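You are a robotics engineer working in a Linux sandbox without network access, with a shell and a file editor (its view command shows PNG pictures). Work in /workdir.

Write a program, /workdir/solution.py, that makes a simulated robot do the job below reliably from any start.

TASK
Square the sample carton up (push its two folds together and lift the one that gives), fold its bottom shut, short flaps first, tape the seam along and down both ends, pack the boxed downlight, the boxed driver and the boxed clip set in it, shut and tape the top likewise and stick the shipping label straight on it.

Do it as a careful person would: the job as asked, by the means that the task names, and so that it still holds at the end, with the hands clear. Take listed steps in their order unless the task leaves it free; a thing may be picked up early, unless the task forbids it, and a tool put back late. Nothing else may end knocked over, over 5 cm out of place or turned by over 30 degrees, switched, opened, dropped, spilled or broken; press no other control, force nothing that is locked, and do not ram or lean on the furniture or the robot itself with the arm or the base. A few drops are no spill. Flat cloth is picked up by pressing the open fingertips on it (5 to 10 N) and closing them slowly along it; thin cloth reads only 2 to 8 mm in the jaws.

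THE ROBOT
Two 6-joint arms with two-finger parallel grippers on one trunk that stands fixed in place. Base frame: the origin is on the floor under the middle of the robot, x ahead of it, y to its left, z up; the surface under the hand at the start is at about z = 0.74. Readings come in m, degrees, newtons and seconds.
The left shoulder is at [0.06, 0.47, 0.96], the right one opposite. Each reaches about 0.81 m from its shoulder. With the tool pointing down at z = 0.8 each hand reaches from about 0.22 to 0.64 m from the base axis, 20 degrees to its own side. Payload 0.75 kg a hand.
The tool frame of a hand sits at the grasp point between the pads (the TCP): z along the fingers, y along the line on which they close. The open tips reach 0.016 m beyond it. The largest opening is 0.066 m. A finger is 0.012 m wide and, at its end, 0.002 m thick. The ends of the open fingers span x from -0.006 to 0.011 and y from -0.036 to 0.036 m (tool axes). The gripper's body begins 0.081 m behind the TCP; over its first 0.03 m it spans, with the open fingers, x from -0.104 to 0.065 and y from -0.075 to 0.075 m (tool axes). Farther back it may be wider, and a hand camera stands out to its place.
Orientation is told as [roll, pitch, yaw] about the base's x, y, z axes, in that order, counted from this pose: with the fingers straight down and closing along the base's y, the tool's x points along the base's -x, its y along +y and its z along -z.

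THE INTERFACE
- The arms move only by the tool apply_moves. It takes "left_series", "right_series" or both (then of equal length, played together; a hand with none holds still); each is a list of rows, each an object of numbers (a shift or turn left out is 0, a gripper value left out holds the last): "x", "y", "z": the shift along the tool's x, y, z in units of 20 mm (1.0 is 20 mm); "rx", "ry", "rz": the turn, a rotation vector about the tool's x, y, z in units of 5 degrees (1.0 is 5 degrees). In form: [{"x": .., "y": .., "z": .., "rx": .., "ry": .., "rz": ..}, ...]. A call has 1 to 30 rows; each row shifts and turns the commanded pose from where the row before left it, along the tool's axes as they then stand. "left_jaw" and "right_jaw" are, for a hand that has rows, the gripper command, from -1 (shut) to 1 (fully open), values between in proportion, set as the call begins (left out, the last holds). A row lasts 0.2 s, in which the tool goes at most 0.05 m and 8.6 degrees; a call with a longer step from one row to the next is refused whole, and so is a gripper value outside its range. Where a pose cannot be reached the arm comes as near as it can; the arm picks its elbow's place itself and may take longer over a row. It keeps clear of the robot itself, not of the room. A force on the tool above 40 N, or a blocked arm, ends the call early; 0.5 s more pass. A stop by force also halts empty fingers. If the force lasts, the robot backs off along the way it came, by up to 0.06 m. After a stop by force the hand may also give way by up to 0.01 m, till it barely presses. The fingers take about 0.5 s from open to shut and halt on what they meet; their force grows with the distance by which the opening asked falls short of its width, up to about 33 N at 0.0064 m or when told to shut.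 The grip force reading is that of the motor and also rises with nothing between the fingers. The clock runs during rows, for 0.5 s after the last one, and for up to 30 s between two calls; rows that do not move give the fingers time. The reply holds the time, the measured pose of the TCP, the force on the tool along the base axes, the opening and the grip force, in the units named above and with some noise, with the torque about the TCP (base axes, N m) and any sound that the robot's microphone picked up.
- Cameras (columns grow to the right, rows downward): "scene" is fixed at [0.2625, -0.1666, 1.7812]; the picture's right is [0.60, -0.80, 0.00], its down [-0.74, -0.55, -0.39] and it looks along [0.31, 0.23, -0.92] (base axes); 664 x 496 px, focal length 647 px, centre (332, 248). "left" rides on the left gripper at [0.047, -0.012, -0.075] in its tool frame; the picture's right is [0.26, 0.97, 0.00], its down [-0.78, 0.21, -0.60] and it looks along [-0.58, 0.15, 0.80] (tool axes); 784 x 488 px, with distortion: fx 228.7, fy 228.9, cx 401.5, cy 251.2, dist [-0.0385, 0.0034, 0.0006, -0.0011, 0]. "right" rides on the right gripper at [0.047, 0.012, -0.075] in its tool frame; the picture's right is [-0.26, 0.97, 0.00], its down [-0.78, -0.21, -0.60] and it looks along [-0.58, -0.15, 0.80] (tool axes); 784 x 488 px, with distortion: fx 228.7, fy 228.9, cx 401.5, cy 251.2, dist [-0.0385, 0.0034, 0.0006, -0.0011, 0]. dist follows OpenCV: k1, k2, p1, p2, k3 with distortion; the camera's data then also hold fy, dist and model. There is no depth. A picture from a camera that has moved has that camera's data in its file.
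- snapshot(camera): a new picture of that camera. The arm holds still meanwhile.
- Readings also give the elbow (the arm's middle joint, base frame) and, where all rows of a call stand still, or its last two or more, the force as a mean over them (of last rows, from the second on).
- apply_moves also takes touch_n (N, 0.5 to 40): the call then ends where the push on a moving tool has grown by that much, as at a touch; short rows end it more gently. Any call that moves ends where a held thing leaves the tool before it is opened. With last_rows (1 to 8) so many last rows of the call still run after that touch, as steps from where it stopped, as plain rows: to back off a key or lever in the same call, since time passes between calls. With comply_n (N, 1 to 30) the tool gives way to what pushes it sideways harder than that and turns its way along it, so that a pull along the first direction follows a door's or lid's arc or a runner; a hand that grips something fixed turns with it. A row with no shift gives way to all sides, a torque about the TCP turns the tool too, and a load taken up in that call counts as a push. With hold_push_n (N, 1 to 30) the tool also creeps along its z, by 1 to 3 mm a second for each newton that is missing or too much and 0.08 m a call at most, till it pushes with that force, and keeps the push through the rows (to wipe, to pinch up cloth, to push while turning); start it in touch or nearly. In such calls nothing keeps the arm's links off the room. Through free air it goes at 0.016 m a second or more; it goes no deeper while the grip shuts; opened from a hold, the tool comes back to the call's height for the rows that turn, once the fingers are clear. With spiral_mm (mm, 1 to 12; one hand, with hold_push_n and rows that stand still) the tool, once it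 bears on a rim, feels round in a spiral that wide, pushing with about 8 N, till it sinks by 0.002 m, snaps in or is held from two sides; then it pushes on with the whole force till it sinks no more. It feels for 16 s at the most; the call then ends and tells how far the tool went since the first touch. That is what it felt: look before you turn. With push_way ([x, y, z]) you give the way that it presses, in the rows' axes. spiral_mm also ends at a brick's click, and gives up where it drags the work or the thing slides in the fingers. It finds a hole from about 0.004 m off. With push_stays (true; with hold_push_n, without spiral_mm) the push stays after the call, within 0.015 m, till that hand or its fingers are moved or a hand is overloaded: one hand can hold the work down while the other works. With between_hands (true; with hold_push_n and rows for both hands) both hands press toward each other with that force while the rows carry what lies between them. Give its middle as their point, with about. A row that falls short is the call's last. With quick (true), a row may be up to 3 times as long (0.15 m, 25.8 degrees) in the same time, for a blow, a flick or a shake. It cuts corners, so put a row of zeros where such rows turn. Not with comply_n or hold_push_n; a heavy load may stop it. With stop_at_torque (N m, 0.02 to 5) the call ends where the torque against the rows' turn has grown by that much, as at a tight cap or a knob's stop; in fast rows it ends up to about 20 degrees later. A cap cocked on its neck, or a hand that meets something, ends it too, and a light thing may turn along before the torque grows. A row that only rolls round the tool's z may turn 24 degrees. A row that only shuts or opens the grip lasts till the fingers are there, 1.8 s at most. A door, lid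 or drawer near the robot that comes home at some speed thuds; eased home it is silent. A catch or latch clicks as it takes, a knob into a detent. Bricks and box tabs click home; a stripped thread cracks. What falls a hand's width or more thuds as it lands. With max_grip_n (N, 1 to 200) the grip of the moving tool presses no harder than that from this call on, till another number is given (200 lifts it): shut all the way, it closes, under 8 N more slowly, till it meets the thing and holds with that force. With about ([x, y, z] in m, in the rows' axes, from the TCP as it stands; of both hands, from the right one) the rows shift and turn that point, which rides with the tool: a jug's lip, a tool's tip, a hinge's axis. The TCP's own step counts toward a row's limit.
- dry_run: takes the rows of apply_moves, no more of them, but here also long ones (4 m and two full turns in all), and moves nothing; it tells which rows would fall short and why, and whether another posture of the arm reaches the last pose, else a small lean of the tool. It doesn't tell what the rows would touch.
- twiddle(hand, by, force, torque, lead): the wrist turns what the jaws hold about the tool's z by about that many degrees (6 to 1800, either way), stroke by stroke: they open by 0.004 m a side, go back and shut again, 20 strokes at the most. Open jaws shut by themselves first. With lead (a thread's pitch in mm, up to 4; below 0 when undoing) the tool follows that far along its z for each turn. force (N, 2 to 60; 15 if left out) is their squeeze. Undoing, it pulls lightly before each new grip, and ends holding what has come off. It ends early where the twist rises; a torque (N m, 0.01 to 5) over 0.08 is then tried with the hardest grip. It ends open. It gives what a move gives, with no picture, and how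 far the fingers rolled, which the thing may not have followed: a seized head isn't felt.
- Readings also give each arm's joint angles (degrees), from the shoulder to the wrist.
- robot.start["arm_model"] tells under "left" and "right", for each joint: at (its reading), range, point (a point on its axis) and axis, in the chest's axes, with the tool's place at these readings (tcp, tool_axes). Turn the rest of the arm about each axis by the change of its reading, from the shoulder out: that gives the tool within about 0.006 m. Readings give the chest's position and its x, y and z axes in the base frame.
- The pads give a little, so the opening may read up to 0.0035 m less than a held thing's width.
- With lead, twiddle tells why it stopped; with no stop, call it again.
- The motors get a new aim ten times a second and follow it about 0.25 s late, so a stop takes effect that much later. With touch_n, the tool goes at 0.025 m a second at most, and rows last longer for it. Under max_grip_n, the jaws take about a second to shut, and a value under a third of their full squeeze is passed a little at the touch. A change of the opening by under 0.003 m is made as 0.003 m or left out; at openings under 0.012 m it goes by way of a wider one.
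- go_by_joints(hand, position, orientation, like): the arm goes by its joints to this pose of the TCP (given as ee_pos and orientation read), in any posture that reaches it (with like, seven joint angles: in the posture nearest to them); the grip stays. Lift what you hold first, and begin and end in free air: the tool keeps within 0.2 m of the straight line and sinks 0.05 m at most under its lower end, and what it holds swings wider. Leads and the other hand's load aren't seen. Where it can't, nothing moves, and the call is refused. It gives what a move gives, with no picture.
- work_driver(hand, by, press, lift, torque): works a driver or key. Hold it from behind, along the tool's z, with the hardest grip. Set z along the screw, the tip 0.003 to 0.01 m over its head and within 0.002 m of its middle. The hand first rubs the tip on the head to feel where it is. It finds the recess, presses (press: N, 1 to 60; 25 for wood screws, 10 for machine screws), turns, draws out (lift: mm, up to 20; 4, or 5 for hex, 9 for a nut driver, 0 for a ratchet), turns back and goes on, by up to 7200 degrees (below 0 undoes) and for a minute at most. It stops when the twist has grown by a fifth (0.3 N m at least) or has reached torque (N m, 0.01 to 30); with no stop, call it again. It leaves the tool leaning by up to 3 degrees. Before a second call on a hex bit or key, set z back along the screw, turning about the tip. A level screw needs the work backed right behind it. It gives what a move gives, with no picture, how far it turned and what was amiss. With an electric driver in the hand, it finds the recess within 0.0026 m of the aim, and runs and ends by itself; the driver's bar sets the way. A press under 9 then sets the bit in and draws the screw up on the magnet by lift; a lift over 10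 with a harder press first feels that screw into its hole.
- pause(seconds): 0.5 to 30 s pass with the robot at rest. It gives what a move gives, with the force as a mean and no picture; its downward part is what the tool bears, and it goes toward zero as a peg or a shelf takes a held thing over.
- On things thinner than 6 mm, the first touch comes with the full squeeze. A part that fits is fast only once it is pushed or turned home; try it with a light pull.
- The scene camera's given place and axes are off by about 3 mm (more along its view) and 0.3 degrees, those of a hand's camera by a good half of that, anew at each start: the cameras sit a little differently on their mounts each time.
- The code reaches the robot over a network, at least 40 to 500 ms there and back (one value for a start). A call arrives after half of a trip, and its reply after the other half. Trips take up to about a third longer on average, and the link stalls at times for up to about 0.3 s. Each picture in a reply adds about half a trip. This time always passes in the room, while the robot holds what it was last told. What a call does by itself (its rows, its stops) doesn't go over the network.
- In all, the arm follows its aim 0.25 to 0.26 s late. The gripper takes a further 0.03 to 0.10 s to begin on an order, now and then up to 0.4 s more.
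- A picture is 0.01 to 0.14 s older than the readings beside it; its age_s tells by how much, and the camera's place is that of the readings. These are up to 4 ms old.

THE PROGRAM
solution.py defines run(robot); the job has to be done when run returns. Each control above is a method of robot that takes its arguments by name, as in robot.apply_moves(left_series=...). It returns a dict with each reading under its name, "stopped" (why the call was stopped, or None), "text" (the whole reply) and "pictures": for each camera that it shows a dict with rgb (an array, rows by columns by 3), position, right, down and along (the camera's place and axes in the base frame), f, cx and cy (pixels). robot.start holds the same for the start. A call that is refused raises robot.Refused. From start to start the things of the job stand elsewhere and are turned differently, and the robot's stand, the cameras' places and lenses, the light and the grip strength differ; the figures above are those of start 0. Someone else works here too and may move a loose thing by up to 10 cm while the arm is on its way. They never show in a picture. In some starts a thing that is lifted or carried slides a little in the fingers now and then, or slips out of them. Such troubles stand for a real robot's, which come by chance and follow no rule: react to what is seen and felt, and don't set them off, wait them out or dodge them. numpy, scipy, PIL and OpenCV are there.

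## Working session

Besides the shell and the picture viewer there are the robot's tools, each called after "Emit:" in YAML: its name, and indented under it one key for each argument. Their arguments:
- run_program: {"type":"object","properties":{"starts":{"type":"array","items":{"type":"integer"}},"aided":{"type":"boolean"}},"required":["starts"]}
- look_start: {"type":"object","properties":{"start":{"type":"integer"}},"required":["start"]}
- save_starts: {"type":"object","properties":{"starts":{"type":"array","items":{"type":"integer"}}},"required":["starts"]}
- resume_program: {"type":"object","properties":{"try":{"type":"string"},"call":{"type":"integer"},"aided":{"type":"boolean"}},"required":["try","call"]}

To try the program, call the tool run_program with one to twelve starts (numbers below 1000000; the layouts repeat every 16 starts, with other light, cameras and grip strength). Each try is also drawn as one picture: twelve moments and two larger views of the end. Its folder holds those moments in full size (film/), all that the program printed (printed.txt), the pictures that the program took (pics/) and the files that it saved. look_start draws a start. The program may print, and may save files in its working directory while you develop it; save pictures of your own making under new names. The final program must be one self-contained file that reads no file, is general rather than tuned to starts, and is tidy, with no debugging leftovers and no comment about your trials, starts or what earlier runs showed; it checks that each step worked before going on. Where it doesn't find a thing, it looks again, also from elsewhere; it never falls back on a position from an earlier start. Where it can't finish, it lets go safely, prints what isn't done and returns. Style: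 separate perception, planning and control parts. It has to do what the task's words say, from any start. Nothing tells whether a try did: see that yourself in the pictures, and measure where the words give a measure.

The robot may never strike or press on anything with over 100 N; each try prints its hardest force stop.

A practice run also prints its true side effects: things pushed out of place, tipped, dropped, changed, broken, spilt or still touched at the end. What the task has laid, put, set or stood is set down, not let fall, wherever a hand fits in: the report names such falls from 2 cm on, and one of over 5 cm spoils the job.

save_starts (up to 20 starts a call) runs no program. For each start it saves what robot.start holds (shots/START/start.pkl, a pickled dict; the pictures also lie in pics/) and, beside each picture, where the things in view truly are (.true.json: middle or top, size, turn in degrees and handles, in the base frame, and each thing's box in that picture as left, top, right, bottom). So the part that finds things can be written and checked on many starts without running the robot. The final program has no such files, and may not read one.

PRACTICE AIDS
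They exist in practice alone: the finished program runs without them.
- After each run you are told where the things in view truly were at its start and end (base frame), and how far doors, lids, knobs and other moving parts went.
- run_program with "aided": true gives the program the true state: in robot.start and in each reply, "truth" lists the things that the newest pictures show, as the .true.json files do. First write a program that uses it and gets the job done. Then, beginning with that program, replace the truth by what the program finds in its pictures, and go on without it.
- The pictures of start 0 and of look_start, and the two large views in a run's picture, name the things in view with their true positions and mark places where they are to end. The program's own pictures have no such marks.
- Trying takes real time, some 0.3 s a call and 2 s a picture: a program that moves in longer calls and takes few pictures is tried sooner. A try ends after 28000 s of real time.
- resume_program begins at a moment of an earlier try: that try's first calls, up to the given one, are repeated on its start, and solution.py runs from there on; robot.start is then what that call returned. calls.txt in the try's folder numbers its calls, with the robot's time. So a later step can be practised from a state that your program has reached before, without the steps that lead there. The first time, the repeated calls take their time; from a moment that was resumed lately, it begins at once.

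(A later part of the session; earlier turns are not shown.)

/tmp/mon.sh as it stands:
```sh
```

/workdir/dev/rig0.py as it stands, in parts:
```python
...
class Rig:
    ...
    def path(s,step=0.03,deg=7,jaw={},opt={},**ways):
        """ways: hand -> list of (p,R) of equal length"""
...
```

Emit:
run_program:
  starts: [434,440,441,442,443,444,445,446,447,448,449,450]

```text
start 434: the program ran to its end; ended at 1821 s after 874 calls; force stops 0; side effects: none; picture: runs/118_start434/film.png
truly, at the start (base frame, m): sample carton middle [0.375, -0.019, 0.742], turned -90.0 degrees; boxed downlight middle [0.459, 0.278, 0.761], turned -105.0 degrees; sample carton inside top [0.33, -0.019, 0.828], turned -90.0 degrees; boxed driver middle [0.582, -0.021, 0.756], turned 45.0 degrees; boxed clip set middle [0.221, 0.209, 0.755], turned -92.0 degrees; shipping label middle [0.61, -0.304, 0.815], turned -90.0 degrees; sample carton back wall middle [0.375, -0.189, 0.752], turned to 178.0 degrees (shut 90.0, open 0.0); sample carton back top flap middle [0.469, -0.189, 0.752], turned to 0.0 degrees (shut 90.0, open 0.0); sample carton back bottom flap middle [0.281, -0.189, 0.752], turned to 0.0 degrees (shut 90.0, open 0.0); sample carton front top flap middle [0.469, -0.019, 0.742], turned to 0.0 degrees (shut 90.0, open 0.0); sample carton left wall middle [0.375, 0.016, 0.749], turned to 2.0 degrees (shut 90.0, open 0.0); sample carton front bottom flap middle [0.281, -0.019, 0.742], turned to 0.0 degrees (shut 90.0, open 0.0); sample carton left top flap middle [0.465, 0.016, 0.749], turned to 0.0 degrees (shut 90.0, open 0.0); sample carton left bottom flap middle [0.285, 0.016, 0.749], turned to 0.0 degrees (shut 90.0, open 0.0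); label feeder middle [0.636, -0.304, 0.777], turned -90.0 degrees; red tape gun middle [0.399, -0.457, 0.769], turned 5.0 degrees
truly, at the end (base frame, m): sample carton middle [0.345, -0.123, 0.792], turned 151.0 degrees; shipping label middle [0.363, -0.078, 0.845], turned -119.0 degrees; red tape gun middle [0.395, -0.457, 0.769], turned 6.0 degrees
truly, parts that move: sample carton back wall turns from 90 (shut) to 0 (open) degrees: 178 at the start, 45 to 178 on the way, 92.2 at the end; sample carton back top flap turns from 90 (shut) to 0 (open) degrees: 0 at the start, -2.8 to 90.3 on the way, 90 at the end; sample carton back bottom flap turns from 90 (shut) to 0 (open) degrees: 0 at the start, -0.3 to 90.4 on the way, 89.8 at the end; sample carton front top flap turns from 90 (shut) to 0 (open) degrees: 0 at the start, -2.6 to 90.3 on the way, 90.2 at the end; sample carton left wall turns from 90 (shut) to 0 (open) degrees: 2 at the start, 2 to 135 on the way, 87.8 at the end; sample carton front bottom flap turns from 90 (shut) to 0 (open) degrees: 0 at the start, 0 to 90.4 on the way, 90 at the end; sample carton left top flap turns from 90 (shut) to 0 (open) degrees: 0 at the start, 0 to 124.4 on the way, 89.9 at the end; sample carton left bottom flap turns from 90 (shut) to 0 (open) degrees: 0 at the start, 0 to 154.6 on the way, 89.7 at the end
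The carton is packed, taped and labelled.

start 440: the program ran to its end; ended at 1767 s after 855 calls; force stops 0; side effects: none; picture: runs/118_start440/film.png
truly, at the start (base frame, m): sample carton middle [0.391, -0.049, 0.742], turned -79.0 degrees; boxed downlight middle [0.553, 0.284, 0.761], turned 2.0 degrees; sample carton inside top [0.347, -0.058, 0.828], turned -79.0 degrees; boxed driver middle [0.575, 0.043, 0.756], turned -52.0 degrees; boxed clip set middle [0.278, 0.346, 0.755], turned -19.0 degrees; shipping label middle [0.628, -0.265, 0.815], turned -97.0 degrees; sample carton back bottom flap middle [0.33, -0.234, 0.752], turned to 0.0 degrees (shut 90.0, open 0.0); sample carton front bottom flap middle [0.299, -0.067, 0.742], turned to 0.0 degrees (shut 90.0, open 0.0); sample carton back wall middle [0.423, -0.216, 0.752], turned to 178.0 degrees (shut 90.0, open 0.0); sample carton left bottom flap middle [0.296, -0.032, 0.749], turned to 0.0 degrees (shut 90.0, open 0.0); sample carton left wall middle [0.385, -0.015, 0.749], turned to 2.0 degrees (shut 90.0, open 0.0); sample carton back top flap middle [0.515, -0.199, 0.752], turned to 0.0 degrees (shut 90.0, open 0.0); sample carton front top flap middle [0.483, -0.032, 0.742], turned to 0.0 degrees (shut 90.0, open 0.0); sample carton left top flap middle [0.473, 0.002, 0.749], turned to 0.0 degrees (shut 90.0, open 0.0); label feeder middle [0.653, -0.268, 0.777], turned -97.0 degrees
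truly, at the end (base frame, m): sample carton middle [0.351, -0.119, 0.792], turned 151.0 degrees; shipping label middle [0.367, -0.073, 0.845], turned -120.0 degrees; red tape gun middle [0.487, -0.477, 0.769], turned -7.0 degrees
truly, parts that move: sample carton back bottom flap turns from 90 (shut) to 0 (open) degrees: 0 at the start, -0.5 to 90.4 on the way, 89.8 at the end; sample carton front bottom flap turns from 90 (shut) to 0 (open) degrees: 0 at the start, 0 to 90.4 on the way, 90 at the end; sample carton back wall turns from 90 (shut) to 0 (open) degrees: 178 at the start, 45 to 178 on the way, 92.2 at the end; sample carton left bottom flap turns from 90 (shut) to 0 (open) degrees: 0 at the start, 0 to 154.1 on the way, 89.7 at the end; sample carton left wall turns from 90 (shut) to 0 (open) degrees: 2 at the start, 2 to 135 on the way, 87.8 at the end; sample carton back top flap turns from 90 (shut) to 0 (open) degrees: 0 at the start, -3.2 to 90.3 on the way, 89.9 at the end; sample carton front top flap turns from 90 (shut) to 0 (open) degrees: 0 at the start, -3.2 to 90.3 on the way, 90.1 at the end; sample carton left top flap turns from 90 (shut) to 0 (open) degrees: 0 at the start, 0 to 122.4 on the way, 89.8 at the end
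The carton is packed, taped and labelled.

start 441: the program ran to its end; ended at 1732 s after 820 calls; force stops 0; side effects: none; picture: runs/118_start441/film.png
truly, at the start (base frame, m): boxed downlight middle [0.545, 0.195, 0.761], turned -158.0 degrees; sample carton inside top [0.33, -0.019, 0.828], turned -90.0 degrees; boxed driver middle [0.396, 0.333, 0.756], turned -171.0 degrees; boxed clip set middle [0.391, 0.218, 0.755], turned 64.0 degrees; shipping label middle [0.61, -0.304, 0.815], turned -90.0 degrees; sample carton back wall middle [0.375, -0.189, 0.752], turned to 178.0 degrees (shut 90.0, open 0.0); sample carton back bottom flap middle [0.281, -0.189, 0.752], turned to 0.0 degrees (shut 90.0, open 0.0); sample carton front bottom flap middle [0.281, -0.019, 0.742], turned to 0.0 degrees (shut 90.0, open 0.0); sample carton left wall middle [0.375, 0.016, 0.749], turned to 2.0 degrees (shut 90.0, open 0.0); sample carton left bottom flap middle [0.285, 0.016, 0.749], turned to 0.0 degrees (shut 90.0, open 0.0); sample carton back top flap middle [0.469, -0.189, 0.752], turned to 0.0 degrees (shut 90.0, open 0.0); sample carton front top flap middle [0.469, -0.019, 0.742], turned to 0.0 degrees (shut 90.0, open 0.0); sample carton left top flap middle [0.465, 0.016, 0.749], turned to 0.0 degrees (shut 90.0, open 0.0); label feeder middle [0.636, -0.304, 0.777], turned -90.0 degrees; red tape gun middle [0.399, -0.457, 0.769], turned 5.0 degrees
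truly, at the end (base frame, m): sample carton middle [0.344, -0.121, 0.792], turned 151.0 degrees; shipping label middle [0.363, -0.079, 0.845], turned -119.0 degrees; red tape gun middle [0.392, -0.453, 0.769], turned 6.0 degrees
truly, parts that move: sample carton back wall turns from 90 (shut) to 0 (open) degrees: 178 at the start, 45 to 178 on the way, 92.1 at the end; sample carton back bottom flap turns from 90 (shut) to 0 (open) degrees: 0 at the start, 0 to 90.4 on the way, 90 at the end; sample carton front bottom flap turns from 90 (shut) to 0 (open) degrees: 0 at the start, -0.5 to 90.4 on the way, 90 at the end; sample carton left wall turns from 90 (shut) to 0 (open) degrees: 2 at the start, 2 to 135 on the way, 87.9 at the end; sample carton left bottom flap turns from 90 (shut) to 0 (open) degrees: 0 at the start, 0 to 153.5 on the way, 89.7 at the end; sample carton back top flap turns from 90 (shut) to 0 (open) degrees: 0 at the start, -1 to 90.3 on the way, 89.9 at the end; sample carton front top flap turns from 90 (shut) to 0 (open) degrees: 0 at the start, -2.6 to 90.3 on the way, 90.1 at the end; sample carton left top flap turns from 90 (shut) to 0 (open) degrees: 0 at the start, 0 to 123.1 on the way, 89.8 at the end
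The carton is packed, taped and labelled.

start 442: the program ran to its end; ended at 2006 s after 859 calls; force stops 0; side effects: none; picture: runs/118_start442/film.png
truly, at the start (base frame, m): sample carton middle [0.474, -0.017, 0.742], turned -97.0 degrees; boxed downlight middle [0.457, 0.318, 0.761], turned -152.0 degrees; sample carton inside top [0.43, -0.012, 0.828], turned -97.0 degrees; boxed driver middle [0.287, 0.178, 0.756], turned -74.0 degrees; boxed clip set middle [0.296, 0.343, 0.755], turned 62.0 degrees; shipping label middle [0.635, -0.247, 0.815], turned -100.0 degrees; sample carton left bottom flap middle [0.389, 0.028, 0.749], turned to 0.0 degrees (shut 90.0, open 0.0); sample carton back bottom flap middle [0.361, -0.175, 0.752], turned to 0.0 degrees (shut 90.0, open 0.0); sample carton front bottom flap middle [0.381, -0.006, 0.742], turned to 0.0 degrees (shut 90.0, open 0.0); sample carton left wall middle [0.478, 0.018, 0.749], turned to 2.0 degrees (shut 90.0, open 0.0); sample carton back wall middle [0.454, -0.186, 0.752], turned to 178.0 degrees (shut 90.0, open 0.0); sample carton left top flap middle [0.567, 0.007, 0.749], turned to 0.0 degrees (shut 90.0, open 0.0); sample carton front top flap middle [0.567, -0.028, 0.742], turned to 0.0 degrees (shut 90.0, open 0.0); sample carton back top flap middle [0.547, -0.197, 0.752], turned to 0.0 degrees (shut 90.0, open 0.0); leaflet middle [0.764, 0.056, 0.873], turned -90.0 degrees
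truly, at the end (base frame, m): sample carton middle [0.348, -0.119, 0.792], turned 150.0 degrees; shipping label middle [0.37, -0.077, 0.845], turned -120.0 degrees
truly, parts that move: sample carton left bottom flap turns from 90 (shut) to 0 (open) degrees: 0 at the start, 0 to 154 on the way, 89.8 at the end; sample carton back bottom flap turns from 90 (shut) to 0 (open) degrees: 0 at the start, -0.4 to 90.4 on the way, 89.7 at the end; sample carton front bottom flap turns from 90 (shut) to 0 (open) degrees: 0 at the start, -0.3 to 90.4 on the way, 90 at the end; sample carton left wall turns from 90 (shut) to 0 (open) degrees: 2 at the start, 2 to 133.9 on the way, 88 at the end; sample carton back wall turns from 90 (shut) to 0 (open) degrees: 178 at the start, 46.1 to 178 on the way, 92 at the end; sample carton left top flap turns from 90 (shut) to 0 (open) degrees: 0 at the start, 0 to 124.4 on the way, 89.8 at the end; sample carton front top flap turns from 90 (shut) to 0 (open) degrees: 0 at the start, -1.9 to 90.3 on the way, 90.1 at the end; sample carton back top flap turns from 90 (shut) to 0 (open) degrees: 0 at the start, -1.5 to 90.3 on the way, 89.9 at the end
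The carton is packed, taped and labelled.

start 443: the program ran to its end; ended at 1707 s after 823 calls; force stops 0; side effects: none; picture: runs/118_start443/film.png
truly, at the start (base frame, m): sample carton middle [0.378, 0.009, 0.742], turned -102.0 degrees; boxed downlight middle [0.495, 0.324, 0.761], turned -60.0 degrees; sample carton inside top [0.334, 0.018, 0.828], turned -102.0 degrees; boxed driver middle [0.305, 0.422, 0.756], turned 6.0 degrees; boxed clip set middle [0.321, 0.292, 0.755], turned -37.0 degrees; shipping label middle [0.66, -0.255, 0.815], turned -91.0 degrees; sample carton back wall middle [0.343, -0.158, 0.752], turned to 178.0 degrees (shut 90.0, open 0.0); sample carton back bottom flap middle [0.251, -0.138, 0.752], turned to 0.0 degrees (shut 90.0, open 0.0); sample carton left wall middle [0.385, 0.043, 0.749], turned to 2.0 degrees (shut 90.0, open 0.0); sample carton front bottom flap middle [0.286, 0.028, 0.742], turned to 0.0 degrees (shut 90.0, open 0.0); sample carton back top flap middle [0.434, -0.177, 0.752], turned to 0.0 degrees (shut 90.0, open 0.0); sample carton left bottom flap middle [0.297, 0.062, 0.749], turned to 0.0 degrees (shut 90.0, open 0.0); sample carton front top flap middle [0.469, -0.011, 0.742], turned to 0.0 degrees (shut 90.0, open 0.0); sample carton left top flap middle [0.473, 0.024, 0.749], turned to 0.0 degrees (shut 90.0, open 0.0); leaflet middle [0.727, 0.136, 0.873], turned -86.0 degrees
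truly, at the end (base frame, m): sample carton middle [0.341, -0.119, 0.792], turned 150.0 degrees; shipping label middle [0.362, -0.078, 0.845], turned -119.0 degrees; red tape gun middle [0.424, -0.428, 0.769], turned -14.0 degrees
truly, parts that move: sample carton back wall turns from 90 (shut) to 0 (open) degrees: 178 at the start, 45 to 178 on the way, 91.9 at the end; sample carton back bottom flap turns from 90 (shut) to 0 (open) degrees: 0 at the start, -0.1 to 90.4 on the way, 89.6 at the end; sample carton left wall turns from 90 (shut) to 0 (open) degrees: 2 at the start, 2 to 135 on the way, 88.1 at the end; sample carton front bottom flap turns from 90 (shut) to 0 (open) degrees: 0 at the start, -0.3 to 90.4 on the way, 90 at the end; sample carton back top flap turns from 90 (shut) to 0 (open) degrees: 0 at the start, -2.8 to 90.3 on the way, 89.9 at the end; sample carton left bottom flap turns from 90 (shut) to 0 (open) degrees: 0 at the start, 0 to 154 on the way, 89.7 at the end; sample carton front top flap turns from 90 (shut) to 0 (open) degrees: 0 at the start, -3.1 to 90.3 on the way, 90.1 at the end; sample carton left top flap turns from 90 (shut) to 0 (open) degrees: 0 at the start, 0 to 124.4 on the way, 89.8 at the end
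The carton is packed, taped and labelled.

start 444: the program ran to its end; ended at 1085 s after 438 calls; force stops 0; side effects: none; picture: runs/118_start444/film.png
truly, at the start (base frame, m): sample carton middle [0.427, -0.102, 0.742], turned -88.0 degrees; boxed downlight middle [0.651, 0.137, 0.761], turned 67.0 degrees; sample carton inside top [0.382, -0.104, 0.828], turned -88.0 degrees; boxed driver middle [0.413, 0.124, 0.756], turned 97.0 degrees; boxed clip set middle [0.547, 0.334, 0.755], turned 90.0 degrees; shipping label middle [0.713, -0.28, 0.815], turned -70.0 degrees; sample carton back bottom flap middle [0.339, -0.275, 0.752], turned to 0.0 degrees (shut 90.0, open 0.0); sample carton back wall middle [0.433, -0.272, 0.752], turned to 178.0 degrees (shut 90.0, open 0.0); sample carton front bottom flap middle [0.333, -0.106, 0.742], turned to 0.0 degrees (shut 90.0, open 0.0); sample carton left bottom flap middle [0.336, -0.07, 0.749], turned to 0.0 degrees (shut 90.0, open 0.0); sample carton left wall middle [0.425, -0.067, 0.749], turned to 2.0 degrees (shut 90.0, open 0.0); sample carton back top flap middle [0.527, -0.269, 0.752], turned to 0.0 degrees (shut 90.0, open 0.0); sample carton front top flap middle [0.521, -0.099, 0.742], turned to 0.0 degrees (shut 90.0, open 0.0); sample carton left top flap middle [0.515, -0.064, 0.749], turned to 0.0 degrees (shut 90.0, open 0.0); red tape gun middle [0.54, -0.461, 0.769], turned -9.0 degrees; label feeder middle [0.737, -0.271, 0.777], turned -70.0 degrees
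truly, at the end (base frame, m): sample carton middle [0.375, -0.117, 0.876], turned -30.0 degrees; boxed downlight middle [0.6, 0.441, 0.761], turned 0.0 degrees; sample carton inside top [0.418, -0.041, 0.921], turned -30.0 degrees; boxed driver middle [0.415, 0.341, 0.756], turned 180.0 degrees; boxed clip set middle [0.547, 0.334, 0.755], turned 90.0 degrees; shipping label middle [0.713, -0.28, 0.815], turned -70.0 degrees; sample carton front bottom flap middle [0.396, -0.079, 0.927], turned to 90.2 degrees (shut 90.0, open 0.0)
truly, parts that move: sample carton back bottom flap turns from 90 (shut) to 0 (open) degrees: 0 at the start, -0.4 to 90.4 on the way, 90.3 at the end; sample carton back wall turns from 90 (shut) to 0 (open) degrees: 178 at the start, 45 to 178 on the way, 92.2 at the end; sample carton front bottom flap turns from 90 (shut) to 0 (open) degrees: 0 at the start, -0.1 to 90.4 on the way, 90.2 at the end; sample carton left bottom flap turns from 90 (shut) to 0 (open) degrees: 0 at the start, 0 to 154.2 on the way, 94 at the end; sample carton left wall turns from 90 (shut) to 0 (open) degrees: 2 at the start, 2 to 135 on the way, 87.8 at the end; sample carton back top flap turns from 90 (shut) to 0 (open) degrees: 0 at the start, -1.4 to 3.6 on the way, 1.4 at the end; sample carton front top flap turns from 90 (shut) to 0 (open) degrees: 0 at the start, -2.3 to 1.9 on the way, 0.1 at the end; sample carton left top flap turns from 90 (shut) to 0 (open) degrees: 0 at the start, 0 to 0 on the way, -0 at the end
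Trouble: no posture of the left arm suits the path from [0.5  0.09 1.06]
Trouble: no posture of the left arm suits the path from [0.5  0.09 1.06]
Trouble: no posture of the left arm suits the path from [0.5  0.1  1.06]
Not done: turning the carton over; packing the downlight; packing the driver; packing the clip set; folding the top's short flaps; shutting and taping the top; laying the label on; pressing the label on; putting the tape gun back

start 445: the program ran to its end; ended at 1744 s after 853 calls; force stops 0; side effects: none; picture: runs/118_start445/film.png
truly, at the start (base frame, m): sample carton middle [0.35, -0.073, 0.742], turned -103.0 degrees; boxed downlight middle [0.545, 0.239, 0.761], turned 69.0 degrees; sample carton inside top [0.306, -0.063, 0.828], turned -103.0 degrees; boxed driver middle [0.356, 0.312, 0.756], turned 36.0 degrees; boxed clip set middle [0.263, 0.189, 0.755], turned -166.0 degrees; shipping label middle [0.723, -0.276, 0.815], turned -102.0 degrees; sample carton back wall middle [0.312, -0.239, 0.752], turned to 178.0 degrees (shut 90.0, open 0.0); sample carton left wall middle [0.357, -0.039, 0.749], turned to 2.0 degrees (shut 90.0, open 0.0); sample carton back bottom flap middle [0.22, -0.218, 0.752], turned to 0.0 degrees (shut 90.0, open 0.0); sample carton front bottom flap middle [0.258, -0.052, 0.742], turned to 0.0 degrees (shut 90.0, open 0.0); sample carton left bottom flap middle [0.27, -0.019, 0.749], turned to 0.0 degrees (shut 90.0, open 0.0); sample carton back top flap middle [0.403, -0.259, 0.752], turned to 0.0 degrees (shut 90.0, open 0.0); sample carton front top flap middle [0.441, -0.094, 0.742], turned to 0.0 degrees (shut 90.0, open 0.0); sample carton left top flap middle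 [0.445, -0.059, 0.749], turned to 0.0 degrees (shut 90.0, open 0.0); red tape gun middle [0.482, -0.422, 0.769], turned 10.0 degrees
truly, at the end (base frame, m): sample carton middle [0.346, -0.116, 0.792], turned 150.0 degrees; shipping label middle [0.366, -0.074, 0.845], turned -120.0 degrees; red tape gun middle [0.479, -0.421, 0.769], turned 10.0 degrees
truly, parts that move: sample carton back wall turns from 90 (shut) to 0 (open) degrees: 178 at the start, 45 to 178 on the way, 92 at the end; sample carton left wall turns from 90 (shut) to 0 (open) degrees: 2 at the start, 2 to 135 on the way, 88 at the end; sample carton back bottom flap turns from 90 (shut) to 0 (open) degrees: 0 at the start, -0.6 to 90.4 on the way, 90 at the end; sample carton front bottom flap turns from 90 (shut) to 0 (open) degrees: 0 at the start, 0 to 90.4 on the way, 90 at the end; sample carton left bottom flap turns from 90 (shut) to 0 (open) degrees: 0 at the start, 0 to 154.1 on the way, 89.7 at the end; sample carton back top flap turns from 90 (shut) to 0 (open) degrees: 0 at the start, -1.2 to 90.3 on the way, 89.9 at the end; sample carton front top flap turns from 90 (shut) to 0 (open) degrees: 0 at the start, -2.7 to 90.3 on the way, 90.2 at the end; sample carton left top flap turns from 90 (shut) to 0 (open) degrees: 0 at the start, 0 to 124.4 on the way, 89.9 at the end
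The carton is packed, taped and labelled.

start 446: the program ran to its end; ended at 1986 s after 903 calls; force stops 0; side effects: none; picture: runs/118_start446/film.png
truly, at the start (base frame, m): boxed downlight middle [0.536, 0.162, 0.761], turned -4.0 degrees; sample carton inside top [0.372, -0.042, 0.828], turned -68.0 degrees; boxed driver middle [0.61, 0.044, 0.756], turned -107.0 degrees; boxed clip set middle [0.585, 0.306, 0.755], turned -115.0 degrees; shipping label middle [0.68, -0.275, 0.815], turned -115.0 degrees; sample carton front bottom flap middle [0.326, -0.06, 0.742], turned to 0.0 degrees (shut 90.0, open 0.0); sample carton left bottom flap middle [0.316, -0.026, 0.749], turned to 0.0 degrees (shut 90.0, open 0.0); sample carton back bottom flap middle [0.39, -0.217, 0.752], turned to 0.0 degrees (shut 90.0, open 0.0); sample carton left wall middle [0.4, 0.008, 0.749], turned to 2.0 degrees (shut 90.0, open 0.0); sample carton back wall middle [0.477, -0.182, 0.752], turned to 178.0 degrees (shut 90.0, open 0.0); lens carrier middle [0.395, 0.882, 0.746], turned -86.0 degrees; sample carton left top flap middle [0.483, 0.042, 0.749], turned to 0.0 degrees (shut 90.0, open 0.0); sample carton front top flap middle [0.5, 0.011, 0.742], turned to 0.0 degrees (shut 90.0, open 0.0); sample carton back top flap middle [0.564, -0.147, 0.752], turned to 0.0 degrees (shut 90.0, open 0.0); red tape gun middle [0.371, -0.418, 0.769], turned 6.0 degrees
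truly, at the end (base frame, m): sample carton middle [0.348, -0.122, 0.792], turned 150.0 degrees; shipping label middle [0.365, -0.08, 0.845], turned -121.0 degrees; red tape gun middle [0.364, -0.413, 0.769], turned 6.0 degrees
truly, parts that move: sample carton front bottom flap turns from 90 (shut) to 0 (open) degrees: 0 at the start, -0.1 to 90.4 on the way, 90 at the end; sample carton left bottom flap turns from 90 (shut) to 0 (open) degrees: 0 at the start, 0 to 153.8 on the way, 89.7 at the end; sample carton back bottom flap turns from 90 (shut) to 0 (open) degrees: 0 at the start, -0.2 to 90.4 on the way, 89.7 at the end; sample carton left wall turns from 90 (shut) to 0 (open) degrees: 2 at the start, 2 to 135 on the way, 87.9 at the end; sample carton back wall turns from 90 (shut) to 0 (open) degrees: 178 at the start, 45 to 178 on the way, 92.1 at the end; sample carton left top flap turns from 90 (shut) to 0 (open) degrees: 0 at the start, 0 to 124.4 on the way, 89.8 at the end; sample carton front top flap turns from 90 (shut) to 0 (open) degrees: 0 at the start, -2.3 to 90.3 on the way, 90.1 at the end; sample carton back top flap turns from 90 (shut) to 0 (open) degrees: 0 at the start, -1.8 to 90.3 on the way, 89.9 at the end
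Trouble: the driver is not in the hand
Trouble: the clip set has been moved
The carton is packed, taped and labelled.

start 447: the program ran to its end; ended at 2026 s after 889 calls; force stops 0; side effects: none; picture: runs/118_start447/film.png
truly, at the start (base frame, m): sample carton middle [0.441, 0.066, 0.742], turned -95.0 degrees; boxed downlight middle [0.574, 0.36, 0.761], turned 77.0 degrees; sample carton inside top [0.396, 0.07, 0.828], turned -95.0 degrees; boxed driver middle [0.454, 0.29, 0.756], turned -92.0 degrees; boxed clip set middle [0.341, 0.255, 0.755], turned 166.0 degrees; shipping label middle [0.705, -0.274, 0.815], turned -112.0 degrees; sample carton back bottom flap middle [0.332, -0.095, 0.752], turned to 0.0 degrees (shut 90.0, open 0.0); sample carton back wall middle [0.426, -0.103, 0.752], turned to 178.0 degrees (shut 90.0, open 0.0); sample carton front bottom flap middle [0.347, 0.075, 0.742], turned to 0.0 degrees (shut 90.0, open 0.0); sample carton left bottom flap middle [0.354, 0.109, 0.749], turned to 0.0 degrees (shut 90.0, open 0.0); sample carton left wall middle [0.444, 0.101, 0.749], turned to 2.0 degrees (shut 90.0, open 0.0); sample carton back top flap middle [0.519, -0.111, 0.752], turned to 0.0 degrees (shut 90.0, open 0.0); sample carton left top flap middle [0.534, 0.093, 0.749], turned to 0.0 degrees (shut 90.0, open 0.0); sample carton front top flap middle [0.534, 0.058, 0.742], turned to 0.0 degrees (shut 90.0, open 0.0); red tape gun middle [0.443, -0.366, 0.769], turned 8.0 degrees
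truly, at the end (base frame, m): sample carton middle [0.345, -0.119, 0.792], turned 150.0 degrees; shipping label middle [0.362, -0.073, 0.845], turned -120.0 degrees; red tape gun middle [0.444, -0.37, 0.769], turned 9.0 degrees
truly, parts that move: sample carton back bottom flap turns from 90 (shut) to 0 (open) degrees: 0 at the start, -0.3 to 90.4 on the way, 90 at the end; sample carton back wall turns from 90 (shut) to 0 (open) degrees: 178 at the start, 45 to 178 on the way, 92 at the end; sample carton front bottom flap turns from 90 (shut) to 0 (open) degrees: 0 at the start, 0 to 90.4 on the way, 90 at the end; sample carton left bottom flap turns from 90 (shut) to 0 (open) degrees: 0 at the start, 0 to 153.8 on the way, 89.7 at the end; sample carton left wall turns from 90 (shut) to 0 (open) degrees: 2 at the start, 2 to 135 on the way, 88 at the end; sample carton back top flap turns from 90 (shut) to 0 (open) degrees: 0 at the start, -1.8 to 90.3 on the way, 89.9 at the end; sample carton left top flap turns from 90 (shut) to 0 (open) degrees: 0 at the start, 0 to 124.4 on the way, 89.9 at the end; sample carton front top flap turns from 90 (shut) to 0 (open) degrees: 0 at the start, -2.8 to 90.3 on the way, 90.1 at the end
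Trouble: a move was stopped: stopped in row 6 (right hand): the held thing left the tool; the commanded pose is now the measured one
Trouble: no posture of the left arm suits the path from [0.44 0.32 0.83]
The carton is packed, taped and labelled.

start 448: the program ran to its end; ended at 1633 s after 802 calls; force stops 0; side effects: none; picture: runs/118_start448/film.png
truly, at the start (base frame, m): sample carton middle [0.475, 0.081, 0.742], turned -90.0 degrees; boxed downlight middle [0.659, 0.42, 0.761], turned 134.0 degrees; sample carton inside top [0.43, 0.081, 0.828], turned -90.0 degrees; boxed driver middle [0.39, 0.306, 0.756], turned -177.0 degrees; boxed clip set middle [0.688, 0.228, 0.755], turned -43.0 degrees; shipping label middle [0.71, -0.204, 0.815], turned -90.0 degrees; sample carton back bottom flap middle [0.381, -0.089, 0.752], turned to 0.0 degrees (shut 90.0, open 0.0); sample carton back wall middle [0.475, -0.089, 0.752], turned to 178.0 degrees (shut 90.0, open 0.0); sample carton front bottom flap middle [0.381, 0.081, 0.742], turned to 0.0 degrees (shut 90.0, open 0.0); sample carton left bottom flap middle [0.385, 0.116, 0.749], turned to 0.0 degrees (shut 90.0, open 0.0); sample carton left wall middle [0.475, 0.116, 0.749], turned to 2.0 degrees (shut 90.0, open 0.0); sample carton back top flap middle [0.569, -0.089, 0.752], turned to 0.0 degrees (shut 90.0, open 0.0); sample carton front top flap middle [0.569, 0.081, 0.742], turned to 0.0 degrees (shut 90.0, open 0.0); sample carton left top flap middle [0.565, 0.116, 0.749], turned to 0.0 degrees (shut 90.0, open 0.0); red tape gun middle [0.499, -0.357, 0.769], turned 5.0 degrees
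truly, at the end (base frame, m): sample carton middle [0.376, -0.117, 0.792], turned 150.0 degrees; shipping label middle [0.395, -0.075, 0.845], turned -120.0 degrees
truly, parts that move: sample carton back bottom flap turns from 90 (shut) to 0 (open) degrees: 0 at the start, -0.4 to 90.4 on the way, 89.8 at the end; sample carton back wall turns from 90 (shut) to 0 (open) degrees: 178 at the start, 45 to 178 on the way, 92.2 at the end; sample carton front bottom flap turns from 90 (shut) to 0 (open) degrees: 0 at the start, -0.1 to 90.4 on the way, 90 at the end; sample carton left bottom flap turns from 90 (shut) to 0 (open) degrees: 0 at the start, 0 to 154 on the way, 89.7 at the end; sample carton left wall turns from 90 (shut) to 0 (open) degrees: 2 at the start, 2 to 135 on the way, 87.8 at the end; sample carton back top flap turns from 90 (shut) to 0 (open) degrees: 0 at the start, -1.6 to 90.3 on the way, 90 at the end; sample carton front top flap turns from 90 (shut) to 0 (open) degrees: 0 at the start, -1.7 to 90.3 on the way, 90.2 at the end; sample carton left top flap turns from 90 (shut) to 0 (open) degrees: 0 at the start, 0 to 122.6 on the way, 89.9 at the end
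The carton is packed, taped and labelled.

start 449: the program ran to its end; ended at 1998 s after 894 calls; force stops 0; side effects: none; picture: runs/118_start449/film.png
truly, at the start (base frame, m): boxed downlight middle [0.456, 0.383, 0.761], turned -96.0 degrees; sample carton inside top [0.434, 0.04, 0.828], turned -125.0 degrees; boxed driver middle [0.34, 0.224, 0.756], turned 52.0 degrees; boxed clip set middle [0.237, 0.282, 0.755], turned -101.0 degrees; shipping label middle [0.686, -0.228, 0.815], turned -74.0 degrees; sample carton back bottom flap middle [0.296, -0.071, 0.752], turned to 0.0 degrees (shut 90.0, open 0.0); sample carton back wall middle [0.373, -0.125, 0.752], turned to 178.0 degrees (shut 90.0, open 0.0); sample carton front bottom flap middle [0.394, 0.068, 0.742], turned to 0.0 degrees (shut 90.0, open 0.0); sample carton left bottom flap middle [0.417, 0.094, 0.749], turned to 0.0 degrees (shut 90.0, open 0.0); sample carton back top flap middle [0.45, -0.179, 0.752], turned to 0.0 degrees (shut 90.0, open 0.0); sample carton left wall middle [0.491, 0.043, 0.749], turned to 2.0 degrees (shut 90.0, open 0.0); sample carton front top flap middle [0.547, -0.04, 0.742], turned to 0.0 degrees (shut 90.0, open 0.0); sample carton left top flap middle [0.564, -0.009, 0.749], turned to 0.0 degrees (shut 90.0, open 0.0)
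truly, at the end (base frame, m): sample carton middle [0.346, -0.119, 0.792], turned 151.0 degrees; shipping label middle [0.364, -0.076, 0.845], turned -119.0 degrees; red tape gun middle [0.448, -0.432, 0.769], turned -5.0 degrees
truly, parts that move: sample carton back bottom flap turns from 90 (shut) to 0 (open) degrees: 0 at the start, 0 to 90.4 on the way, 89.8 at the end; sample carton back wall turns from 90 (shut) to 0 (open) degrees: 178 at the start, 45 to 178 on the way, 92.2 at the end; sample carton front bottom flap turns from 90 (shut) to 0 (open) degrees: 0 at the start, -0.2 to 90.4 on the way, 90 at the end; sample carton left bottom flap turns from 90 (shut) to 0 (open) degrees: 0 at the start, 0 to 154.3 on the way, 89.7 at the end; sample carton back top flap turns from 90 (shut) to 0 (open) degrees: 0 at the start, -5.1 to 90.3 on the way, 89.9 at the end; sample carton left wall turns from 90 (shut) to 0 (open) degrees: 2 at the start, 2 to 135 on the way, 87.8 at the end; sample carton front top flap turns from 90 (shut) to 0 (open) degrees: 0 at the start, -3.2 to 90.3 on the way, 90.1 at the end; sample carton left top flap turns from 90 (shut) to 0 (open) degrees: 0 at the start, 0 to 124.4 on the way, 89.8 at the end
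Trouble: a move was stopped: stopped in row 20 (right hand): the held thing left the tool; the commanded pose is now the measured one
The carton is packed, taped and labelled.

start 450: the program ran to its end; ended at 1813 s after 885 calls; force stops 0; side effects: none; picture: runs/118_start450/film.png
truly, at the start (base frame, m): sample carton middle [0.375, -0.019, 0.742], turned -90.0 degrees; boxed downlight middle [0.459, 0.278, 0.761], turned -105.0 degrees; sample carton inside top [0.33, -0.019, 0.828], turned -90.0 degrees; boxed driver middle [0.582, -0.021, 0.756], turned 45.0 degrees; boxed clip set middle [0.221, 0.209, 0.755], turned -92.0 degrees; shipping label middle [0.61, -0.304, 0.815], turned -90.0 degrees; sample carton back bottom flap middle [0.281, -0.189, 0.752], turned to 0.0 degrees (shut 90.0, open 0.0); sample carton back wall middle [0.375, -0.189, 0.752], turned to 178.0 degrees (shut 90.0, open 0.0); sample carton front bottom flap middle [0.281, -0.019, 0.742], turned to 0.0 degrees (shut 90.0, open 0.0); sample carton left bottom flap middle [0.285, 0.016, 0.749], turned to 0.0 degrees (shut 90.0, open 0.0); sample carton left wall middle [0.375, 0.016, 0.749], turned to 2.0 degrees (shut 90.0, open 0.0); sample carton back top flap middle [0.469, -0.189, 0.752], turned to 0.0 degrees (shut 90.0, open 0.0); sample carton front top flap middle [0.469, -0.019, 0.742], turned to 0.0 degrees (shut 90.0, open 0.0); sample carton left top flap middle [0.465, 0.016, 0.749], turned to 0.0 degrees (shut 90.0, open 0.0); red tape gun middle [0.399, -0.457, 0.769], turned 5.0 degrees; label feeder middle [0.636, -0.304, 0.777], turned -90.0 degrees
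truly, at the end (base frame, m): sample carton middle [0.348, -0.121, 0.792], turned 150.0 degrees; shipping label middle [0.367, -0.074, 0.845], turned -120.0 degrees; red tape gun middle [0.404, -0.451, 0.769], turned 7.0 degrees
truly, parts that move: sample carton back bottom flap turns from 90 (shut) to 0 (open) degrees: 0 at the start, -0.4 to 90.4 on the way, 89.7 at the end; sample carton back wall turns from 90 (shut) to 0 (open) degrees: 178 at the start, 45 to 178 on the way, 92 at the end; sample carton front bottom flap turns from 90 (shut) to 0 (open) degrees: 0 at the start, 0 to 90.4 on the way, 90 at the end; sample carton left bottom flap turns from 90 (shut) to 0 (open) degrees: 0 at the start, 0 to 153.4 on the way, 89.7 at the end; sample carton left wall turns from 90 (shut) to 0 (open) degrees: 2 at the start, 2 to 135 on the way, 88 at the end; sample carton back top flap turns from 90 (shut) to 0 (open) degrees: 0 at the start, -4.7 to 90.3 on the way, 89.9 at the end; sample carton front top flap turns from 90 (shut) to 0 (open) degrees: 0 at the start, -2.1 to 90.3 on the way, 90.1 at the end; sample carton left top flap turns from 90 (shut) to 0 (open) degrees: 0 at the start, 0 to 124.4 on the way, 89.9 at the end
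The carton is packed, taped and labelled.
```

```bash
cd /workdir; sort -k3 -n /tmp/mem.log | head -2; sort -k5 -n /tmp/mem.log | tail -1; pkill -f /tmp/mon.sh; grep -n "def turn_over" -A60 dev/src/60_job.py; grep -n "def posture_for" -B30 -A30 dev/src/50_control.py
```

```text
21:50:40 avail 1015 maxrss 288336
21:50:18 avail 1019 maxrss 288188
21:50:37 avail 1040 maxrss 289716
417:    def turn_over(self):
418-        goal = upright_carton(*choose_packing_place(self.scene), 180, closed_below=True)
419-        if not self.carton.closed_below:
420-            self.tumble(plan_flip(self.carton, goal), goal)
421-        if not self.carton.closed_below:
422-            raise Trouble("the carton has not turned over")
423-
424-    def place_carton(self, place, yaw):
425-        """Pinches a long flap and draws the upright carton over the table, unless it already stands there."""
426-        rig = self.rig
427-        for _ in range(3):
428-            start = self.carton.frame
429-            goal = standing(*place, start.origin[2], yaw)
430-            if is_near(start, goal, 0.02, 7):
431-                return
432-            path = first_good((plan_drag(start, goal, *pinch) for pinch in PINCHES), self.right.best_spare, 8.0)
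433-            self.approach("right", path, 0.04)
434-            rig.move(right=path[1:2], speed=0.08, settle=True)
435-            self.expected = [replace(self.carton, frame=start.blend(goal, share)) for share in (1, 0.5)]
436-            rig.grip("right", 0.0)
437-            rig.move(right=path[1:-1], speed=0.04)
438-            rig.grip("right", 0.04)
439-            rig.move(right=path[-1:])
440-            self.park("right")
441-            self.see_carton()
442-        raise Trouble("the carton cannot be drawn to its place")
443-
444-    # ---- the flaps
445-
446-    def fold_short_flaps(self):
447-        """Folds the short flaps well past shut and keeps them so for a while, that they stay down."""
448-        rig, (most, rest) = self.rig, (126, 75) if self.carton.closed_below else (156, 99)
449-        if min(self.carton.upper[SHORT]) > 60:
450-            return
451-        self.place_carton(self.work, 90)
452-        near, fold, away = ({hand: [self.carton.frame @ tips for tips in plan_short_flap(hand, most)[k]]
453-                             for hand in HANDS} for k in range(3))
454-        for hand in HANDS:
455-            self.approach(hand, near[hand] + fold[hand], 0.0)
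456-        rig.move(**near, settle=True)
457-        self.expected = [self.carton.with_flaps(*short, 0, 0) for short in ((rest, rest), (rest, 20), (20, rest))]
458-        rig.move(**fold, speed=0.04)
459-        DEV.peek(self, "shorts")  #dev
460-        rig.wait(50)
461-        rig.move(**away, speed=0.08)
462-        self.park(*HANDS)
463-        self.see_carton()
464-        if min(self.carton.upper[SHORT]) < 60:
465-            raise Trouble("a short flap does not stay down")
466-
467-    def bend_far_flap(self):
468-        """The left hand pinches its long flap and bends it so far that it stays half folded.
469-
470-        Short flaps that stand up would bar it, so the right hand holds those down till it is over them.
471-        """
472-        rig, frame, barred = self.rig, self.carton.frame, min(self.carton.upper[SHORT]) < 93
473-        wedge = [frame @ wedging(z) for z in (0.12, 0.04, -0.032)]
474-        near = [frame @ pinching_far_flap(0, 0.07).shifted(up * Z) for up in (0.04, 0.0)]
475-        bend = [frame @ pinching_far_flap(angle) for angle in (0, 10, 20, 30, 42, 53, 64, 75)]
476-        self.approach("left", near + bend, 0.04)
477-        rig.move(left=near[1:], settle=True)
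72-    def spare(self, frames, start=None):
73-        """The least that the joints keep from their stops, and the wrist from straight, along a path."""
74-        try:
75-            path = ([self.aim] if start is None else []) + list(frames)
76-            course = self.course(densify([path], 0.03)[0], start, -30)
77-        except OutOfReach:
78-            return -math.inf
79-        bend = np.sign((self.planned if start is None else start)[4])
80-        offsets = self.calibration.of_arm(self.hand)[0]
81-        return min(min(joint_margin(joints), joint_margin(joints + offsets), bend * joints[4]) for joints in course)
82-
83-    def can_follow(self, frames, margin=4.0):
84-        return self.spare(frames) >= margin
85-
86-    def can_hurry(self, way, then=()):
87-        """Whether the tool can go a way fast with no sudden swing of a joint, and then follow a path."""
88-        try:
89-            course = self.course(densify([[self.aim] + way], FAST * ROW_TIME)[0])
90-        except OutOfReach:
91-            return False
92-        return np.abs(np.diff([self.planned] + course, axis=0)).max() < 35 and self.can_follow(way + list(then))
93-
94-    def postures(self, frame):
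95-        """The joint readings that put the tool in a frame: with the wrist bent as usual, and flipped."""
96-        offsets, foot, _ = self.calibration.of_arm(self.hand)
97-        return [joints - offsets for joints in joint_solutions(self.hand, (frame @ self.tool.inverse()).shifted(-foot))]
98-
99-    def best_spare(self, frames):
100-        return max((self.spare(frames[:1] + frames, joints) for joints in self.postures(frames[0])), default=-math.inf)
101-
102:    def posture_for(self, frames):
103-        """The joint readings at the first frame from which the arm follows the rest with most to spare."""
104-        path = list(frames[:1]) + list(frames)
105-        options = [(self.spare(path, joints), joints) for joints in self.postures(path[0])]
106-        spare, joints = max(options, key=lambda option: option[0], default=(0.0, None))
107-        DEV.log("   postures", options) if spare < 1 else None  #dev
108-        if spare < 1:
109-            raise OutOfReach(f"no posture of the {self.hand} arm suits the path from {np.round(path[0].origin, 2)}")
110-        return joints
111-
112-    def springs(self, joints, push, twist):
113-        """By how much the joints give under the load and while the tool exerts a force and a torque."""
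114-        posture = Posture(self.hand, joints + self.calibration.of_arm(self.hand)[0])
115-        torque = posture.jacobian((posture.tcp @ self.tool).origin).T @ np.r_[push, twist]
116-        torque += self.weight * posture.jacobian(posture.tcp.at(self.weight_centre))[2]
117-        return (np.degrees(torque / self.STIFFNESS) + self.SAG_AT_WRIST * posture.jacobian(posture.wrist)[2]
118-                + self.SAG_AT_TCP * posture.jacobian(posture.tcp.origin)[2])
119-
120-    def lead(self, joints, push=ZERO, twist=ZERO):
121-        """Makes these joints the aim, and gives the joints to command for it."""
122-        sprung = joints + self.springs(joints, push, twist)
123-        step = sprung - self.planned - self.springs(self.planned, self.push, self.twist)
124-        self.heading = np.where(np.abs(step) > 0.02, np.sign(step), self.heading)
125-        self.planned, self.push, self.twist = joints, push, twist
126-        led = sprung + self.STICTION * self.heading + self.trim
127-        self.led = np.clip(led, *JOINT_RANGES.T)  #dev
128-        return np.clip(led, *JOINT_RANGES.T)
129-
130-    def correct(self):
131-        """Trims away what the arm now misses its aim by. For free air only."""
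132-        miss = self.planned - self.joints
```

View /workdir/runs/118_start444/film.png

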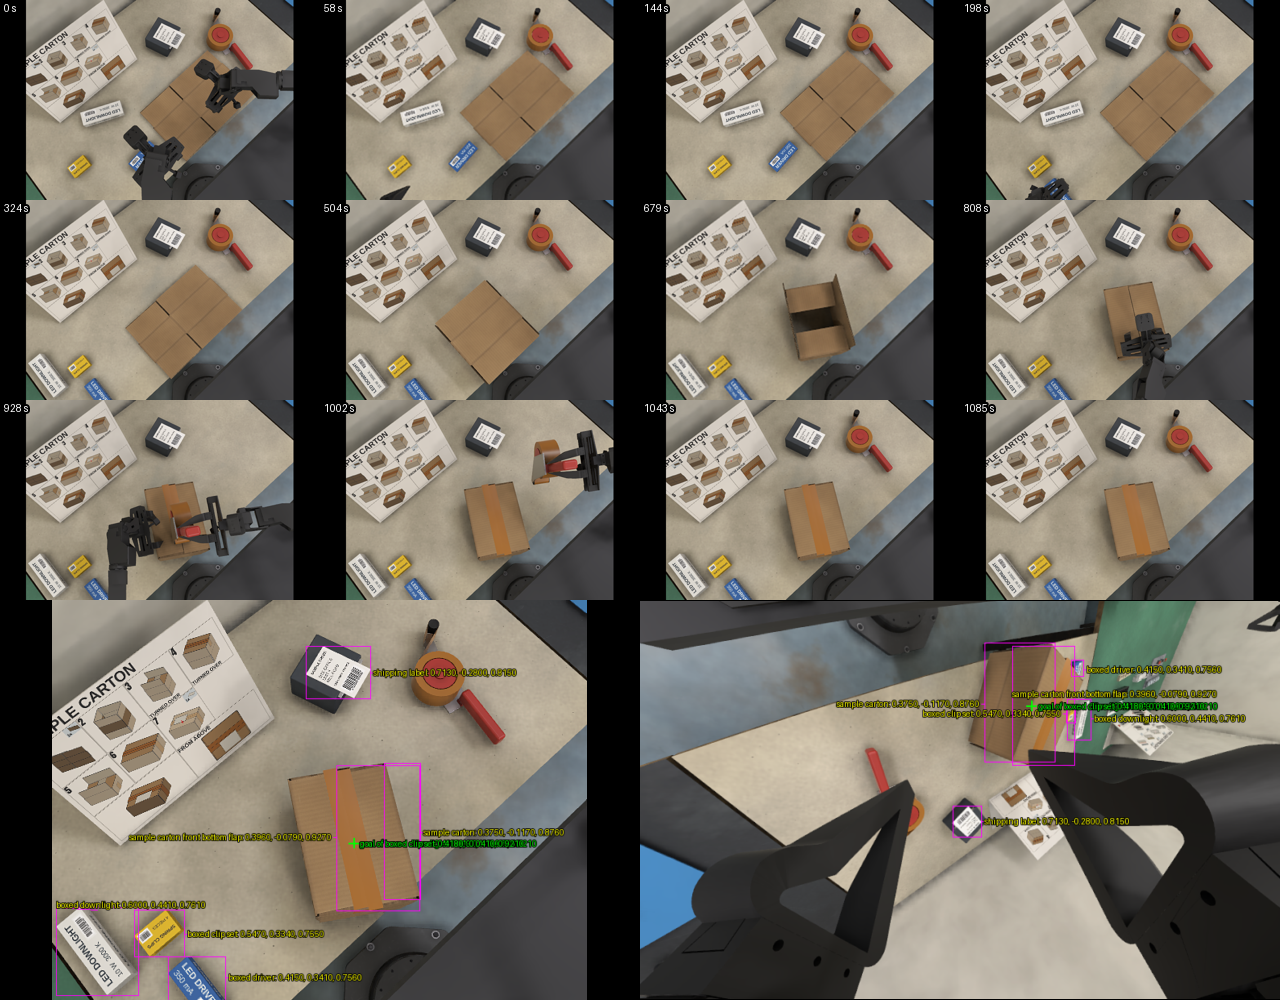

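```bash
cd /workdir; cat > solution.py <<'EOF'
import sys; sys.path.insert(0,'/workdir/dev')
import harness
def run(robot): harness.run(robot,tries=1,steps=1)
EOF
grep -n "def tumble" -A45 dev/src/60_job.py; cat dev/src/44_plan_carton.py | sed -n '/def plan_tumble/,$p' | head -120; grep -n "def choose_packing_place" -B22 -A22 dev/src/42_plan_room.py
```

```text
399:    def tumble(self, plan, goal):
400-        rig, paths = self.rig, {hand: plan.paths(hand) for hand in HANDS}
401-        for hand, opening in zip(HANDS, (WIDEST, 0.0)):
402-            self.approach(hand, sum(paths[hand], []), opening)
403-        self.expected = [goal]
404-        for stage, speed in enumerate((0.15, 0.02, 0.06, 0.06)):
405-            rig.move(**{hand: paths[hand][stage] for hand in HANDS}, speed=speed, settle=stage == 0)
406-            DEV.peek(self, "tumble %d" % stage) if stage == 2 else None  #dev
407-        self.park(*HANDS)
408-        self.see_carton()
409-
410-    def stand_up(self):
411-        """Stands the carton on its top flaps."""
412-        if self.carton.lies:
413-            self.tumble(plan_standing_up(self.carton, self.work), upright_carton(*self.work, 90))
414-        if self.carton.lies:
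415-            raise Trouble("the carton has not stood up")
416-
417-    def turn_over(self):
418-        goal = upright_carton(*choose_packing_place(self.scene), 180, closed_below=True)
419-        if not self.carton.closed_below:
420-            self.tumble(plan_flip(self.carton, goal), goal)
421-        if not self.carton.closed_below:
422-            raise Trouble("the carton has not turned over")
423-
424-    def place_carton(self, place, yaw):
425-        """Pinches a long flap and draws the upright carton over the table, unless it already stands there."""
426-        rig = self.rig
427-        for _ in range(3):
428-            start = self.carton.frame
429-            goal = standing(*place, start.origin[2], yaw)
430-            if is_near(start, goal, 0.02, 7):
431-                return
432-            path = first_good((plan_drag(start, goal, *pinch) for pinch in PINCHES), self.right.best_spare, 8.0)
433-            self.approach("right", path, 0.04)
434-            rig.move(right=path[1:2], speed=0.08, settle=True)
435-            self.expected = [replace(self.carton, frame=start.blend(goal, share)) for share in (1, 0.5)]
436-            rig.grip("right", 0.0)
437-            rig.move(right=path[1:-1], speed=0.04)
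438-            rig.grip("right", 0.04)
439-            rig.move(right=path[-1:])
440-            self.park("right")
441-            self.see_carton()
442-        raise Trouble("the carton cannot be drawn to its place")
443-
444-    # ---- the flaps
63-    skin, choices = body.skin(0.04), itertools.product(itertools.product(*asides), (0.5, 0.0, 1.0))
64-    return [course(*choice) for choice in sorted(choices, key=merit, reverse=True)]
65-
66-
67-def plan_flat_slide(scene, start, goal):
68-    return plan_slides(flat_carton(0, 0, 0).solids(), start, goal, scene.obstacles(), ((0, -0.03), (0, 0.03, 0.06)))[0]
69-
70-
71-def plan_pressing_flat(hand, places, lean):
72-    """A hand's fingertips come down on the flat carton near its fold, go with it through some places, and rise.
73-
74-    The more the hand leans, the farther it reaches across the table.
75-    """
76-    def tips(place, up, force):
77-        frame = standing(*place[:2], TABLE + 0.012 + up, place[2] - 90)
78-        return frame @ Frame(spot, turn(X, -SIDE[hand] * (least + lean)) @ DOWN, -force * Z)
79-
80-    spot, least = ([-0.045, 0.175, 0], 6) if hand == "left" else ([0.0, -0.11, 0], 0)
81-    return ([tips(places[0], up, 0) for up in (0.08, 0.01)] + [tips(place, 0, 8) for place in places]
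82-            + [tips(places[-1], up, 0) for up in (0.005, 0.08)])
83-
84-
85:def choose_packing_place(scene):
86-    """Where the left hand reaches all of the open carton's floor."""
87-    return np.array([max(0.36, scene.front + 0.09), 0.03])
88-
89-
90-def work_zone(scene, flat_places):
91-    """The space low over the table that the carton and the left hand need."""
92-    work, packing = choose_work_place(scene), choose_packing_place(scene)
93-    blocks = disc(*work, 0.19, TABLE, TABLE + 0.1)
94-    blocks += [(np.r_[place[:2], TABLE], turn(Z, place[2]), [0.215, 0.145, 0.1]) for place in flat_places]
95-    for (x, y), wide, far in ((packing, 0.15, 0.13), (packing, 0.04, 0.26), (flat_places[-1][:2], 0.05, 0.35)):
96-        blocks.append(block([x - wide, y, TABLE], [x + wide, y + far, TABLE + 0.1]))
97-    blocks.append((np.r_[work, TABLE] + 0.15 * level(SEAM - 90), turn(Z, SEAM - 90), [0.15, 0.045, 0.1]))
98-    return Solids(blocks)
99-
100-
101-def box_grip(size, back, pitch=0.0, roll=0.0, skew=0.0, along=0.0):
102-    """A frame for the fingertips in a box's own frame. The hand leans toward +x by the pitch."""
103-    axes = turn(Z, skew) @ turn(X, roll) @ turn(Y, pitch) @ turn(Z, 180 * back) @ DOWN
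104-    height = max(size[2] - 0.024, 0.005 + WIDEST / 2 * abs(sin(roll)) + 0.007 * abs(sin(pitch)))
105-    centred = -math.tan(math.radians(roll)) * (height - size[2] * 0.65)
106-    return Frame([along * size[0] - 0.008 * sin(pitch), centred, height - size[2] / 2], axes)
107-
```

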